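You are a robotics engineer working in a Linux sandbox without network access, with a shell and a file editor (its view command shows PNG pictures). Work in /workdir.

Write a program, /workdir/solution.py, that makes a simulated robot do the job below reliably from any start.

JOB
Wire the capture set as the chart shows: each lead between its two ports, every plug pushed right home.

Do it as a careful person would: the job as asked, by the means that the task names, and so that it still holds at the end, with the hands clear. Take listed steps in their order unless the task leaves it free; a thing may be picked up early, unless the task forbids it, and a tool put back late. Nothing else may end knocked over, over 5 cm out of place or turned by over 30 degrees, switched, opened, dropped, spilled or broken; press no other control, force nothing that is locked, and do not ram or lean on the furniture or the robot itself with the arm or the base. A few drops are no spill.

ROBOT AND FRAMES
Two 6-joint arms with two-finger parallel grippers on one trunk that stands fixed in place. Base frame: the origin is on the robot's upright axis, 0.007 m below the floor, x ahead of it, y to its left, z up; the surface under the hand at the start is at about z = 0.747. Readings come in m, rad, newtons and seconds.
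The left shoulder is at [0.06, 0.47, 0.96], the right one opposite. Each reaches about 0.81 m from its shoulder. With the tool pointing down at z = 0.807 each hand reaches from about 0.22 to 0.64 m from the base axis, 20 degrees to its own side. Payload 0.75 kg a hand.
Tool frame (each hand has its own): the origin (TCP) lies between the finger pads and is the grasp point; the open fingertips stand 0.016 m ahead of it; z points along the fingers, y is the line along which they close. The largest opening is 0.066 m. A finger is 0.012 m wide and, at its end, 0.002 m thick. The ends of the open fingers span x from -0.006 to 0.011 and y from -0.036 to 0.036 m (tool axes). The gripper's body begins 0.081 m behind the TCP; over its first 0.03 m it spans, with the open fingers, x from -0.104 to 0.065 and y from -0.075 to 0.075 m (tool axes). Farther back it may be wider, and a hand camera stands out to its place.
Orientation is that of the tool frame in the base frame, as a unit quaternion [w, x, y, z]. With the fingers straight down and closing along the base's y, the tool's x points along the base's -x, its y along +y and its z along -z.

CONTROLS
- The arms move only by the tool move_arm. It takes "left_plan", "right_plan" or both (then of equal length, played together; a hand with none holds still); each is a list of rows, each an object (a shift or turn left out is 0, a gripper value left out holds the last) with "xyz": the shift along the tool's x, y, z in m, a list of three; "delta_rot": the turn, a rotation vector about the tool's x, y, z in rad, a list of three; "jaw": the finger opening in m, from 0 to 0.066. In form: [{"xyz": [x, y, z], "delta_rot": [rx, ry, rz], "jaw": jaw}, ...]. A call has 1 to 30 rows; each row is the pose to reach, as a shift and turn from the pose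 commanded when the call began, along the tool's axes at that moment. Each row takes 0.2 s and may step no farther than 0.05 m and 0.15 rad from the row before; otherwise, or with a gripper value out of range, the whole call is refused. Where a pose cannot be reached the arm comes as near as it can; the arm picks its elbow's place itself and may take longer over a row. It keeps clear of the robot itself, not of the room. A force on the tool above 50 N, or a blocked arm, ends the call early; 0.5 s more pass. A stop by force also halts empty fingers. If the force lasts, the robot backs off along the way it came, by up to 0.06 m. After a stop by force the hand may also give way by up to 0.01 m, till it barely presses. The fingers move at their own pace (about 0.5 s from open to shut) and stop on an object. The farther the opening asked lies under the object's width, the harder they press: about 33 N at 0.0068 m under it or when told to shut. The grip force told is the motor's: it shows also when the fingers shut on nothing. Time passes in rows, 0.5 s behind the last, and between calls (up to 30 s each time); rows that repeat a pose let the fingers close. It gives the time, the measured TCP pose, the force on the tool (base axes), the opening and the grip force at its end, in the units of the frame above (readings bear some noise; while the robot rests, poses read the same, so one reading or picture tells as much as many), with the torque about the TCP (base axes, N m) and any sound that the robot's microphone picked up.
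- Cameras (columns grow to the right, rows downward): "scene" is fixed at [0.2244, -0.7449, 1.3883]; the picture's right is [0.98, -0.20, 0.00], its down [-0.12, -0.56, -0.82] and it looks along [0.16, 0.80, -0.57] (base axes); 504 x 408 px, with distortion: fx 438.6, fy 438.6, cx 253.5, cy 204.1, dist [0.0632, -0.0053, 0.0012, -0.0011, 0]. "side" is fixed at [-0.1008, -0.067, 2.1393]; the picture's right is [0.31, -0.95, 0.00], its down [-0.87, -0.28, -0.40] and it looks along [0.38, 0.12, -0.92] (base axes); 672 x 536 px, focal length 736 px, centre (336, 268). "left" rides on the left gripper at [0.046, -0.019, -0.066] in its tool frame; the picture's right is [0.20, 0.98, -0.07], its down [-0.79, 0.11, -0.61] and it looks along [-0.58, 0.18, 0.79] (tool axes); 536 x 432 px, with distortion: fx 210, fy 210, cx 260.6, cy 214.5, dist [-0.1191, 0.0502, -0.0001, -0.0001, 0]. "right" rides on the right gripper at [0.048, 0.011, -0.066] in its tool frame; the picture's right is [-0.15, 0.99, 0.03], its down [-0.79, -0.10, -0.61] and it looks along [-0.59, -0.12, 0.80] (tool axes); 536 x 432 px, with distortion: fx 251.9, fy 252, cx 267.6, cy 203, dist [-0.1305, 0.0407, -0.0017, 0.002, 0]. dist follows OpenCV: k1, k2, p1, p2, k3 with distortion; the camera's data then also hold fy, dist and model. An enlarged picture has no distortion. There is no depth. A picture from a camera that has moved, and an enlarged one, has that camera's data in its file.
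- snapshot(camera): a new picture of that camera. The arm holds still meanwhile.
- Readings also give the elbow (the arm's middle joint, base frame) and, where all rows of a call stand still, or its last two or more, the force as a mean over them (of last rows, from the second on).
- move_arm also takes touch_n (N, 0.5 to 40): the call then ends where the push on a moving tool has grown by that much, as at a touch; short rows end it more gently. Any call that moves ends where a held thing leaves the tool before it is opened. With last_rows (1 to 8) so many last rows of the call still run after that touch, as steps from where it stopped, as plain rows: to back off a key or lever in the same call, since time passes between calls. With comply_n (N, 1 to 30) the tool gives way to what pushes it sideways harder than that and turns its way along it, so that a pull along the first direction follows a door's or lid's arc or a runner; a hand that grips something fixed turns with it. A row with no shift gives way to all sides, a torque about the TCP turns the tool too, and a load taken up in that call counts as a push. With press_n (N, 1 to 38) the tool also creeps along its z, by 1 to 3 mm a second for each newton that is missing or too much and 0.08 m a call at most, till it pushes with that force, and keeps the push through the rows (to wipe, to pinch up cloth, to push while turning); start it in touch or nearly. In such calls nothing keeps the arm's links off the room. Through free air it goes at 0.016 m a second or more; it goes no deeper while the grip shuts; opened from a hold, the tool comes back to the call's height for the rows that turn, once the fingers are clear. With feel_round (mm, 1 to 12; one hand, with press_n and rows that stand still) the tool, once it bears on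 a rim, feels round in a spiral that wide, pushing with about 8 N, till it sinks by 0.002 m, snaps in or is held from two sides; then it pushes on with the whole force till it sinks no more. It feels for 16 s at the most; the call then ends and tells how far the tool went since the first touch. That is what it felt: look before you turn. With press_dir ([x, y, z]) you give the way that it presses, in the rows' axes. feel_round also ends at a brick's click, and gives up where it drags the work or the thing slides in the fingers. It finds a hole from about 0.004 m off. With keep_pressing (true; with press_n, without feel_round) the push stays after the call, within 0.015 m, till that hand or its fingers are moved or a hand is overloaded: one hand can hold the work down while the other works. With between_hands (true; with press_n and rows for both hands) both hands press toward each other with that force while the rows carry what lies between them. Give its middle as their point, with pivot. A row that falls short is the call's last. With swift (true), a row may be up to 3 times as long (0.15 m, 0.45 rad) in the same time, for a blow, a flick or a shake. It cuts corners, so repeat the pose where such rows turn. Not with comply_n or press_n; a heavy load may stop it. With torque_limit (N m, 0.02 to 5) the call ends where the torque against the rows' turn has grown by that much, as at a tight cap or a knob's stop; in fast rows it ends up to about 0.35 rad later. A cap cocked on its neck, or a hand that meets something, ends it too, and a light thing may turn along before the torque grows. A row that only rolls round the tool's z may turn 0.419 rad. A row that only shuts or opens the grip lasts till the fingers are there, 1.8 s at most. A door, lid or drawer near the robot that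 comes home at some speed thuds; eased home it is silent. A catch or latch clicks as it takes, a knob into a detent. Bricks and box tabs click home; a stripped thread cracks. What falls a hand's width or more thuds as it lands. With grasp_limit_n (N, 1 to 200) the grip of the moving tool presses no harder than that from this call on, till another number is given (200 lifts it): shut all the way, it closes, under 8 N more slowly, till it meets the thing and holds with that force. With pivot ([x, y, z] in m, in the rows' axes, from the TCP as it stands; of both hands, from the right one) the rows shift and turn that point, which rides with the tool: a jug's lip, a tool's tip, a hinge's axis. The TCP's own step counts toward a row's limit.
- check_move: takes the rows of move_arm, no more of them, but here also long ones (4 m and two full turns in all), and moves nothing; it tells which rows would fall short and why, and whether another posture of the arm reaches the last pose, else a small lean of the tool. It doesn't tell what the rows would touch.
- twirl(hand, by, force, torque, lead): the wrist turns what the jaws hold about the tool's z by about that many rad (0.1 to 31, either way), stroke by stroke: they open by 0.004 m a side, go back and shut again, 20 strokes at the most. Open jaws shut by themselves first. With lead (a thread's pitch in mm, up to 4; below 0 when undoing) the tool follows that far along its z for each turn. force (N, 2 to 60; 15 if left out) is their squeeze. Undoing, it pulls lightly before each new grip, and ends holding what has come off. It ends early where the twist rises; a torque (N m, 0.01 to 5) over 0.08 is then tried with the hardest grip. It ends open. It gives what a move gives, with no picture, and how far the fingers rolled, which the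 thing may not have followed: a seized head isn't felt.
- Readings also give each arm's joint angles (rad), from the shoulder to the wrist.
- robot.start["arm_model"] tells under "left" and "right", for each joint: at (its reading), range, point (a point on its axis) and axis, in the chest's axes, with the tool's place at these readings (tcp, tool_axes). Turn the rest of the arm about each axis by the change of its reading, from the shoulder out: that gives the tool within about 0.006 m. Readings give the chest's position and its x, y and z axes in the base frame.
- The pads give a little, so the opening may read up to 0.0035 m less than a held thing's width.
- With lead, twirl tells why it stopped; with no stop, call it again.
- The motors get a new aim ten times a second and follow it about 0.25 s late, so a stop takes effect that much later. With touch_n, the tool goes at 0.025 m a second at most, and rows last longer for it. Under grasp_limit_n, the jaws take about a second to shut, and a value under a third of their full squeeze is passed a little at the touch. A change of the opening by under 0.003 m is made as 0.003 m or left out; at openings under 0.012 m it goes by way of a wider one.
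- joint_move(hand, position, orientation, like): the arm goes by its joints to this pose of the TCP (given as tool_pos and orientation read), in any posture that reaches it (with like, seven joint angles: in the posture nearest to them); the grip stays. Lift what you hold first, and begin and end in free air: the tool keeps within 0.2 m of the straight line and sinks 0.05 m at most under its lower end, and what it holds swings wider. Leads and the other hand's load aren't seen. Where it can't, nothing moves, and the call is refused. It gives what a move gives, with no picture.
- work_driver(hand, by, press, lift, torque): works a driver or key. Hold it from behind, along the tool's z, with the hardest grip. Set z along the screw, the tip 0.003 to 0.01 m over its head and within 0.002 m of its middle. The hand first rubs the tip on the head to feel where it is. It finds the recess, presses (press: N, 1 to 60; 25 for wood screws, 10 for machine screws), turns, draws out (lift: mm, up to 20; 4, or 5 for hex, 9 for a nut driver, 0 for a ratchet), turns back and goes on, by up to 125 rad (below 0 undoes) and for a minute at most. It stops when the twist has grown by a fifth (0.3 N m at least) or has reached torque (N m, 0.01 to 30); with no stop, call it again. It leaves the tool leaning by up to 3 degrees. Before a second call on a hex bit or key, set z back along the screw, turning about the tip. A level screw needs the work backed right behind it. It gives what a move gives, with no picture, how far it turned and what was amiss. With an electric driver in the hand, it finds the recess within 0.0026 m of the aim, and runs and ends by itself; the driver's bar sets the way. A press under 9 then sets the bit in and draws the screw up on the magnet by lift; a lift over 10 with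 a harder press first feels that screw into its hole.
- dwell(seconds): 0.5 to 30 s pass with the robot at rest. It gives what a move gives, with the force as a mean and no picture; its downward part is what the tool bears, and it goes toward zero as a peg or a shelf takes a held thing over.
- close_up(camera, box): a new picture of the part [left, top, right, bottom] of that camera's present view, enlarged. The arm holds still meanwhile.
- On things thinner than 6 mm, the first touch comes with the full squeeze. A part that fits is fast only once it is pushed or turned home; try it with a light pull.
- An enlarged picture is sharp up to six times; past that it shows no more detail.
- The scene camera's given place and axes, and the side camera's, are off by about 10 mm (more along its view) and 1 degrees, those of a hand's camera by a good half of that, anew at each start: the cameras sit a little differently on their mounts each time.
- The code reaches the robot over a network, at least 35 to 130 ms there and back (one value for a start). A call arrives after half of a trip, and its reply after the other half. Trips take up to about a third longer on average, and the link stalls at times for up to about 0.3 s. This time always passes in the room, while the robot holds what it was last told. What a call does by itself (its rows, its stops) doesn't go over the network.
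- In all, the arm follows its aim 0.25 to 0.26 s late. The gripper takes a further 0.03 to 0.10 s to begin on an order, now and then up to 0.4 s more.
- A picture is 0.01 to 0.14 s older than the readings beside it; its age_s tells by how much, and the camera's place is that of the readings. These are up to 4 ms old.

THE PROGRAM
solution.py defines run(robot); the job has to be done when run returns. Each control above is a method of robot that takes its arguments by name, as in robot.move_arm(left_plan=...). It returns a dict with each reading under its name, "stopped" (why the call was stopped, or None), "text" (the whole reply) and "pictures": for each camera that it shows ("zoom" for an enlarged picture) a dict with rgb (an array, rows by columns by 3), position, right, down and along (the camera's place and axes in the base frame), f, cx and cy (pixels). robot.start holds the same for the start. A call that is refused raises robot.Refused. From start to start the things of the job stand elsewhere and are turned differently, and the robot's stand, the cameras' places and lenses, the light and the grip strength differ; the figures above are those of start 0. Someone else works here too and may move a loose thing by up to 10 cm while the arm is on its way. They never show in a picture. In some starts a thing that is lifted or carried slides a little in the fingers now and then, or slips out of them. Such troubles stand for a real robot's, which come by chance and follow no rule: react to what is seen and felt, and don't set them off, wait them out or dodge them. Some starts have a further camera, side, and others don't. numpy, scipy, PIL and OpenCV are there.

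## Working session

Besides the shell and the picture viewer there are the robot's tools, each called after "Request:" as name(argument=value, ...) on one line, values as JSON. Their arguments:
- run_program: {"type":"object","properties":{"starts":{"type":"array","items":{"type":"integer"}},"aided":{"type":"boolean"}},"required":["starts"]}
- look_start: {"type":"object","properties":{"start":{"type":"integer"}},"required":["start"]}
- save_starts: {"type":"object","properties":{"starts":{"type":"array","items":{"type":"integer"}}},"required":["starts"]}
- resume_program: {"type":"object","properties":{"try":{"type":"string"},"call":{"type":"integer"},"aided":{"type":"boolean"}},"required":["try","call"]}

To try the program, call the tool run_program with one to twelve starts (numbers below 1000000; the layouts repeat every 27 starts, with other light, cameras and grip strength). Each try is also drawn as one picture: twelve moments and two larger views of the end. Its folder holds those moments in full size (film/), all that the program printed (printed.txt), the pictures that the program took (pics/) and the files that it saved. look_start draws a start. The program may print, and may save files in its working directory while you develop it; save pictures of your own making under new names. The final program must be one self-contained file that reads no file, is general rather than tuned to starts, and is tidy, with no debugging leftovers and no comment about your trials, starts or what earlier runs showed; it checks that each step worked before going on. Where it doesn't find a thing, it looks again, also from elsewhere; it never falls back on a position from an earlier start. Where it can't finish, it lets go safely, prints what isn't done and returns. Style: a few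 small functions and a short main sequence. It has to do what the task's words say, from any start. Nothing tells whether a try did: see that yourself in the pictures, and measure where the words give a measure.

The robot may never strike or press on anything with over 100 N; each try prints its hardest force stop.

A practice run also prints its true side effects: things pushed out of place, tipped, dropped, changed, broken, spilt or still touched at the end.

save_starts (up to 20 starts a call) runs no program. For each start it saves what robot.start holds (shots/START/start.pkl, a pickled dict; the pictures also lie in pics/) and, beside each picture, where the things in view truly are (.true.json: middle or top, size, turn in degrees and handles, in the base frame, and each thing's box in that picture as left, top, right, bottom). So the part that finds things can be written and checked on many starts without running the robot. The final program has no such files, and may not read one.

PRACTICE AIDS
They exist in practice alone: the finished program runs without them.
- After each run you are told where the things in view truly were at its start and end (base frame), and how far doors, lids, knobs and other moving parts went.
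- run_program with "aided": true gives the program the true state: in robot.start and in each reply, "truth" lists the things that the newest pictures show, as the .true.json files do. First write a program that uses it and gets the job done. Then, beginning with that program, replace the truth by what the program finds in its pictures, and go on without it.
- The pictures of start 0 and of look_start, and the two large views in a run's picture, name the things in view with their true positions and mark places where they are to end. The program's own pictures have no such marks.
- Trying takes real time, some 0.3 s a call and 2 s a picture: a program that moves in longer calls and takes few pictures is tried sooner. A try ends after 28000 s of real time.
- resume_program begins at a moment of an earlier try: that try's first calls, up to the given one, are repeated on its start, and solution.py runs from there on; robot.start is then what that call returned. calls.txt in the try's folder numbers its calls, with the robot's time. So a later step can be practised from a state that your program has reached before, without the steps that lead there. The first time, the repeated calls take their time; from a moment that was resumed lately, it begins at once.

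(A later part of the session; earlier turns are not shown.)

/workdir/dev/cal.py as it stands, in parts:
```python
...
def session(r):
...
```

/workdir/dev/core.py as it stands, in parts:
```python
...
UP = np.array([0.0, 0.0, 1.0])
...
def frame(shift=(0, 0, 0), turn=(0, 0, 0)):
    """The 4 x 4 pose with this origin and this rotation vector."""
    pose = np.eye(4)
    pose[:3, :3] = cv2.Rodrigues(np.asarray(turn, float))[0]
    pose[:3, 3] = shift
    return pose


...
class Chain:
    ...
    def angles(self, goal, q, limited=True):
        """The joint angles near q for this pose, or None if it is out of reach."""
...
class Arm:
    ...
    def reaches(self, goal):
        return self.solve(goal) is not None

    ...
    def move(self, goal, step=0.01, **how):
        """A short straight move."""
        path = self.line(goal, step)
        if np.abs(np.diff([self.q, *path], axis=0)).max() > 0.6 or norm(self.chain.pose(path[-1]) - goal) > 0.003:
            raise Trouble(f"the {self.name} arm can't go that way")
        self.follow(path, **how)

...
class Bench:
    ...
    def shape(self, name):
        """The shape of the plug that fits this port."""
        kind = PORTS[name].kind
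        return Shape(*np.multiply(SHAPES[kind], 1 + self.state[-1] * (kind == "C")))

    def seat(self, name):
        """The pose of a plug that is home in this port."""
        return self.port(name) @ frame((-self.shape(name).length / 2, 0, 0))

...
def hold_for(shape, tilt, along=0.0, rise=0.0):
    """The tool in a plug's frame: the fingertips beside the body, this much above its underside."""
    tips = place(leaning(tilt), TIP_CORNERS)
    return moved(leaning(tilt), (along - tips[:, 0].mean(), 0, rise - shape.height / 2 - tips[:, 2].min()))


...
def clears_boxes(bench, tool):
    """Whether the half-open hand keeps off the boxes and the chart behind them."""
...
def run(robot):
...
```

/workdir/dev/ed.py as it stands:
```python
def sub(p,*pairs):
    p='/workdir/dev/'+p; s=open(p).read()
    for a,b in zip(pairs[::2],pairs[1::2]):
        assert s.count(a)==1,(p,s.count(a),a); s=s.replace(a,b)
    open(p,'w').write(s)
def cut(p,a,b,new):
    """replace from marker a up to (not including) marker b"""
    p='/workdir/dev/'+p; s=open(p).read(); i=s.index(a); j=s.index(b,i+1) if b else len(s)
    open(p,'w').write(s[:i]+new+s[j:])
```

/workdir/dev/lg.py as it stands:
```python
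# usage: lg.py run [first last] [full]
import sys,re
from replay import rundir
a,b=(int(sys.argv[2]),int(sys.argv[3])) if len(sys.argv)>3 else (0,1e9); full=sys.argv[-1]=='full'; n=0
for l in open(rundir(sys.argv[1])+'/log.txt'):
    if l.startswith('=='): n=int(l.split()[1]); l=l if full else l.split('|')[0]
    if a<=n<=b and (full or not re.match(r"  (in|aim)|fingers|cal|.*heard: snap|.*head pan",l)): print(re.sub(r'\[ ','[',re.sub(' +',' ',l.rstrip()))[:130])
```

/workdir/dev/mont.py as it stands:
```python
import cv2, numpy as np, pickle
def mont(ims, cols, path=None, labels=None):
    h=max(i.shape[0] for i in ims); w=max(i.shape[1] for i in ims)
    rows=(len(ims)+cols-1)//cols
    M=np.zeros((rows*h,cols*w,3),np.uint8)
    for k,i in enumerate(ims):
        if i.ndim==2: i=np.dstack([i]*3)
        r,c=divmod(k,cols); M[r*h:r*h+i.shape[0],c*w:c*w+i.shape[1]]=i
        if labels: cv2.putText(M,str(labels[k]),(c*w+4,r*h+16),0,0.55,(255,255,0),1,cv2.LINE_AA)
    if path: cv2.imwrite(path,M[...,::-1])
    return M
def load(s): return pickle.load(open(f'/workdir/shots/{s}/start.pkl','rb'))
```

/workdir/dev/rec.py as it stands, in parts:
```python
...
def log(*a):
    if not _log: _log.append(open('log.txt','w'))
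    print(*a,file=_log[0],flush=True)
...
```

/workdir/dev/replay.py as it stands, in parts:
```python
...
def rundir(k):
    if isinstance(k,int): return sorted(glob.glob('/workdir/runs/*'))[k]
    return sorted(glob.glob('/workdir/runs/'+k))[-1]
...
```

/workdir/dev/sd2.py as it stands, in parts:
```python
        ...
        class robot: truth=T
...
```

View /workdir/view/a.png

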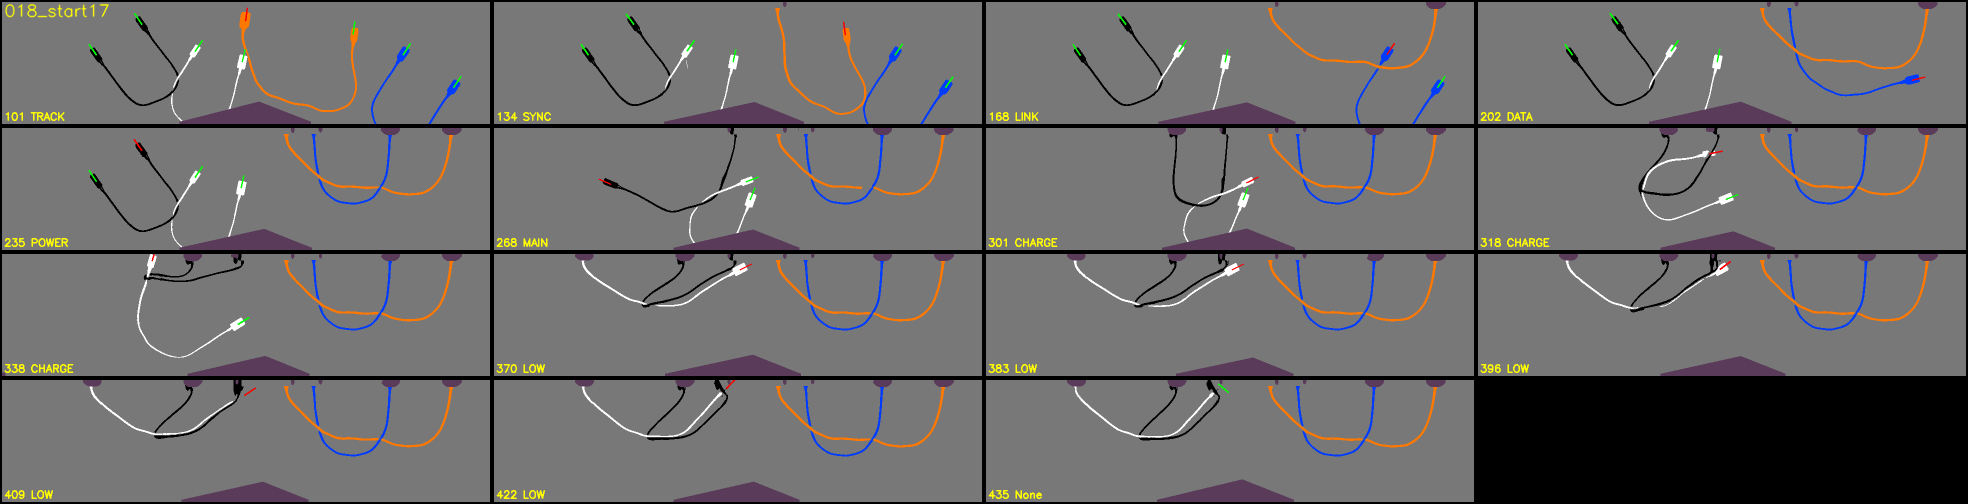

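```bash
cd /workdir/dev && python3 - <<'E'
import cv2,glob,numpy as np
from mont import *
ims=[];lab=[]
for s in range(27):
    f=glob.glob(f'/workdir/shots/{s}/pics/*side.png')
    if f and len(ims)<6: ims.append(cv2.resize(cv2.imread(f[0])[...,::-1],None,fx=.75,fy=.75,interpolation=cv2.INTER_AREA)); lab.append(str(s))
mont(ims,3,'/workdir/view/a.png',lab)
E
```

```text
(no output)
```

View /workdir/view/a.png

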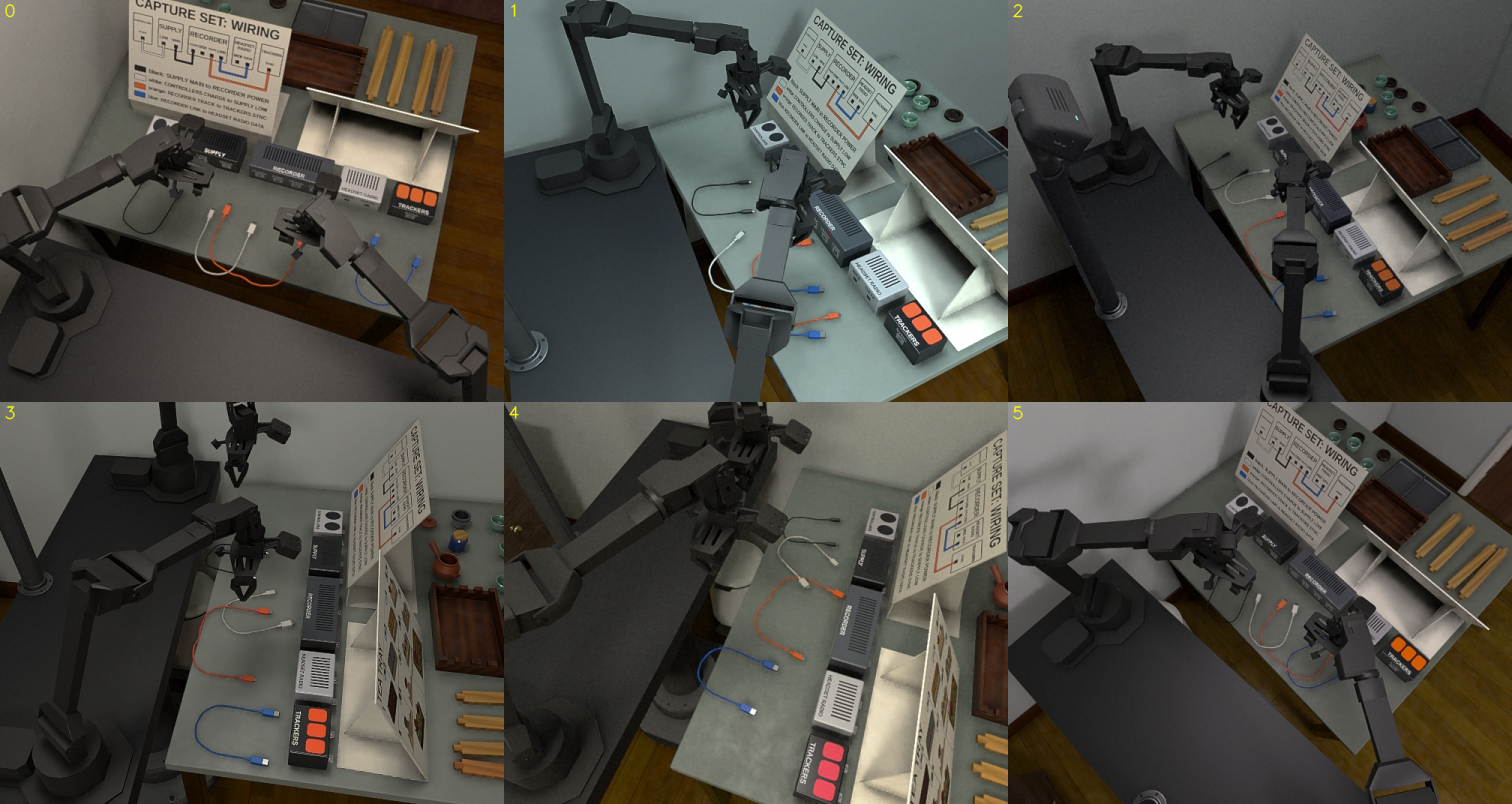

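```bash
cd /workdir/dev && cat > maps.py <<'E'
# usage: maps.py [L|R] run...  -> montage of survey maps
import sys
from replay import *
from mont import *
ims=[];lab=[]; part=sys.argv[1] if sys.argv[1] in 'LR' else ''
for r in sys.argv[1+len(part):]:
    lg={int(l.split()[1]):l.split() for l in open(rundir(r)+'/log.txt') if l.startswith('==')}; prev=False
    for f in sorted(glob.glob(rundir(r)+'/map*.png')):
        n=int(f[-8:-4]); w=lg[n]; im=cv2.imread(f)[...,::-1]
        mine=not part or (w[2] in('CHARGE','LOW','MAIN','POWER'))==(part=='L') and w[2]!='None'
        if mine or prev:
            im=im[:,60:540] if part=='L' else im[:,-580:] if part=='R' else im
            ims.append(cv2.copyMakeBorder(cv2.resize(im,None,fx=.5,fy=.5,interpolation=cv2.INTER_AREA),2,2,2,2,0)); lab.append('%s:%d %s'%(r.split('start')[1],n,w[2][:2] if mine else ''))
        prev=mine
mont(ims,{'L':7,'R':6,'':4}[part],'/workdir/view/a.png',lab)
E
python3 -c "
from ed import *
sub('rec.py',\"; cv2.putText(im,'%d %s'%(arms[0].robot.n,move and move.port),(4,236),0,0.7,(0,255,255),2)\",'')"
python3 maps.py L 018_start0 018_start1 018_start3 018_start4 018_start12
```

```text
(no output)
```

View /workdir/view/a.png

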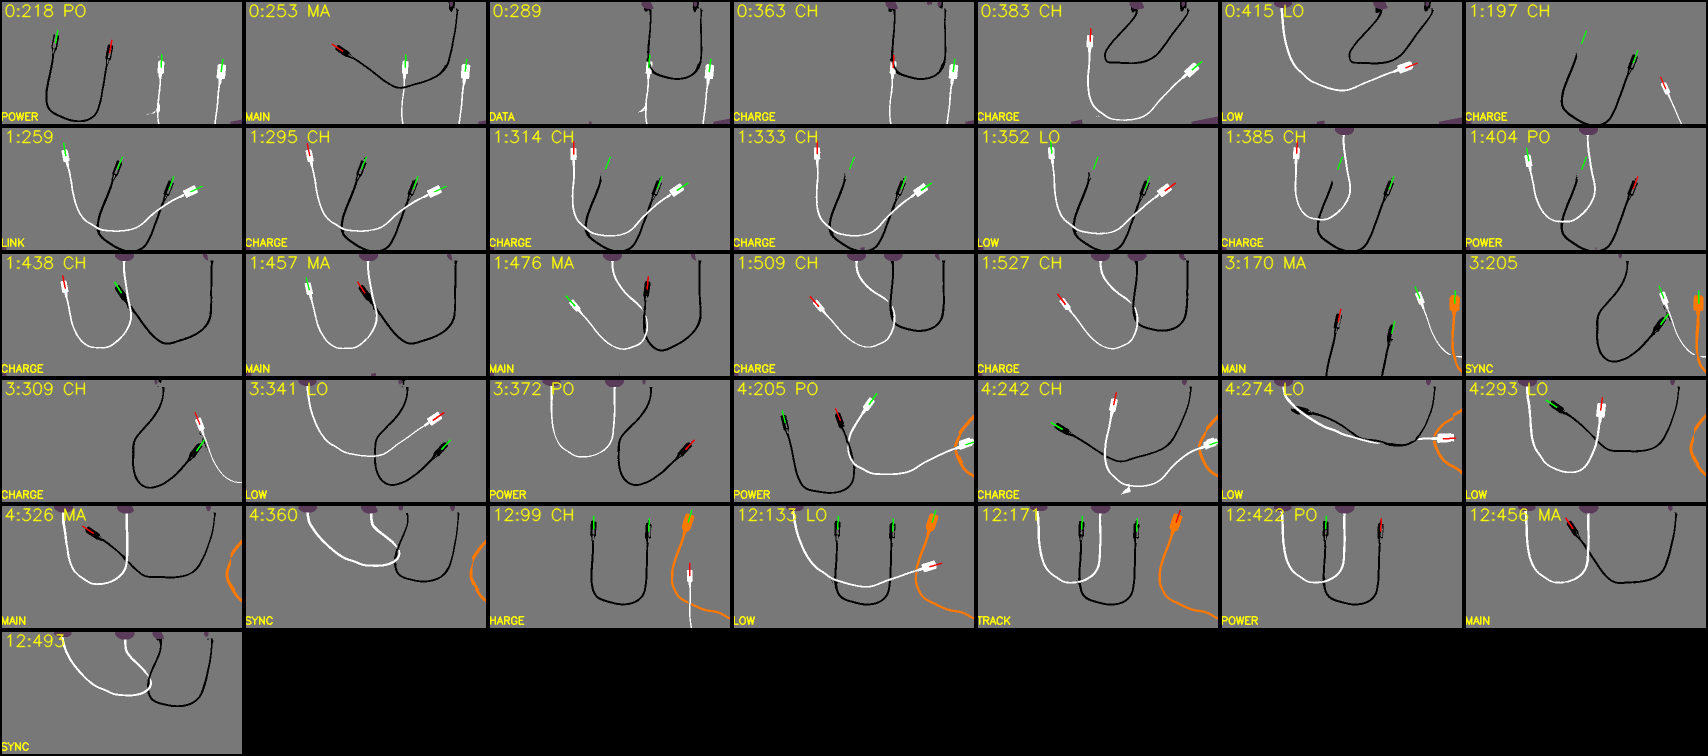

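```bash
cd /workdir/dev && cat > an18.py <<'E'
from cal import *
B,view,L,lg=session('018_start1')
A=B.arms[0]; sh=B.shape('CHARGE'); seat=B.seat('CHARGE'); print(sh,seat[:3,3]*1000)
for t in (0,5,10,15,20,25):
    h=hold_for(sh,t); out=[]
    for p in (seat,seat@frame((-.03,0,0)),seat@frame((-.05,0,.02)),frame((.42,.451,B.table+.0045),UP*.1),frame((.368,.444,B.table+.0045),UP*.1)):
        q=A.chain.angles(p@h,A.chain.rest,False); out.append((A.reaches(p@h),q[[2,3,4]].round(2).tolist()))
    print(t,clears_boxes(B,seat@h),out)
E
python3 an18.py; python3 lg.py 018_start1 197 197 | cut -c1-100;  python3 lg.py 018_start12 209 272 | cut -c1-100; python3 lg.py 018_start3 205 224 | cut -c1-100
```

```text
Shape(length=np.float64(0.022776541210230664), width=np.float64(0.012440967887941117), height=np.float64(0.00861297776857462), rounding=np.float64(0.001722595553714924), nose=np.float64(0.006220483943970559)) [464.2 495.3 762.2]
0 False [(True, [1.86, 0.0, 0.76]), (True, [1.99, 0.0, 0.7]), (True, [2.07, 0.0, 0.72]), (True, [2.05, 0.0, 0.6]), (True, [2.26, 0.0, 0.49])]
5 False [(True, [1.94, -0.01, 0.63]), (True, [2.07, -0.01, 0.57]), (True, [2.14, -0.01, 0.59]), (True, [2.13, -0.03, 0.47]), (True, [2.33, -0.05, 0.36])]
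10 False [(True, [2.02, -0.02, 0.5]), (True, [2.14, -0.02, 0.44]), (True, [2.22, -0.02, 0.47]), (True, [2.2, -0.09, 0.34]), (True, [2.39, -0.16, 0.23])]
15 False [(True, [2.1, -0.03, 0.37]), (True, [2.22, -0.05, 0.31]), (True, [2.29, -0.04, 0.34]), (True, [2.27, -0.22, 0.21]), (False, [2.46, -0.55, 0.11])]
20 True [(True, [2.17, -0.08, 0.23]), (False, [2.29, -0.11, 0.17]), (True, [2.36, -0.1, 0.21]), (False, [2.34, -0.81, 0.09]), (False, [2.52, -2.12, 0.09])]
25 True [(False, [2.24, -0.25, 0.09]), (False, [2.35, -0.74, 0.04]), (False, [2.43, -0.4, 0.07]), (False, [2.4, -2.35, 0.12]), (False, [2.58, -2.65, 0.23])]
== 197 CHARGE left 20 [323.3 208.6] 29 c0.00
 hover 200 0.91 [-0.9 -0.4] T[-2.8 3.5 -1.8] a1 t0
 down -0.0029 [1. -1.7 1. ] [0.4 2.1 -0.4] [-0.3 -0.6 9.4]
 grip -1.1 [0.3 0. -0.4] T[-2.7 3.4 -1.8] a1 t0
 held 209 T[-2.2 0.9 -7. ] a-1 t27
 end (18, 0, 5) False [6.6 0.4 -1.8] F[-29 0 -1] T[-13.6 0.4 -8. ] a-0 t20
 held 224 T[-13. 0.6 -8.5] a0 t22
 end (9, 0, 0) False [4.4 0.4 5.3] F[-11 0 3] T[-12.7 0.7 -8.1] a0 t23
 held 237 T[-12.5 0.8 -8. ] a0 t22
 end (9, 0, 0) False [4.5 1.4 2.7] F[-12 -1 1] T[-12.8 0.5 -7.7] a-0 t23
 lay down True False
 TROUBLE the white plug can't be laid down as meant 249
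== 209 SYNC right 35 [445.2 -30.2] 14 c0.00
 hover 212 0.92 [-0.7 -0.7] T[2.6 1.2 -2.2] a1 t0
 down -0.007 [0.3 -0.4 -0.4] [-0.7 1.7 0.6] [-4.6 -7.7 9.3]
 grip -0.9 [-0.5 0. 0.6] T[3.1 1.3 -2.2] a0 t0
 held 221 T[2.7 1.3 -1. ] a0 t0
 end (15, 0, 0) False [-5.3 0.6 -0.7] F[-30 -9 8] T[1.8 1.9 -1.2] a0 t-1
 held 236 T[2.5 1.2 -1.9] a-0 t0
 end (15, 0, 0) False [-5.4 1.6 -0.5] F[-30 -9 7] T[1.7 1.6 -1.2] a-0 t1
 held 249 T[1.8 1.3 -1.9] a-1 t2
 end (15, 0, 0) False [-4.6 1.9 -5. ] F[-28 -8 8] T[0.8 2.1 -0.8] a-0 t8
 lay down True [485.1 -180.6]
== 272 SYNC right 35 [488.5 -179.9] -8 c0.00
 hover 275 0.92 [0.2 -2.1] T[0.3 2.7 -0.2] a-2 t-8
 down -0.007 [-0.4 -0.2 -0.1] [1.1 3.5 0.3] [-2.5 -0.2 6.4]
 grip -0.9 [1.6 0. 0.3] T[0.2 1.2 -0.2] a-0 t-7
 lay down True [485.1 -180.6]
== 205 SYNC right 20 [359.1 -168.1] -4 c0.01
 hover 208 0.92 [-0.6 -0.8] T[0.2 2.6 0.7] a1 t0
 down -0.0009 [0.6 -0.2 0.3] [0.4 0.5 0.7] [-2.3 -3.9 10.1]
 grip -0.9 [0.4 0. 0.7] T[0.2 2.3 0.7] a1 t0
 lay down True [390.4 -237.8]
== 224 SYNC right 20 [382.3 -228.2] -31 c0.01
 hover 227 0.89 [1.2 -1. ] T[-3.7 1.7 3.7] a0 t2
 down -0.0009 [-0.4 -0.4 -0.1] [1.4 2.8 1. ] [-3.7 -2.3 11.8]
 grip -0.9 [1.4 0. 0.7] T[-4.7 2.1 2.7] a-1 t-1
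 lay down True [387. -317.7]
```

```bash
cd /workdir/dev && python3 maps.py R 018_start0 018_start1 018_start3 018_start4 018_start12
```

```text
(no output)
```

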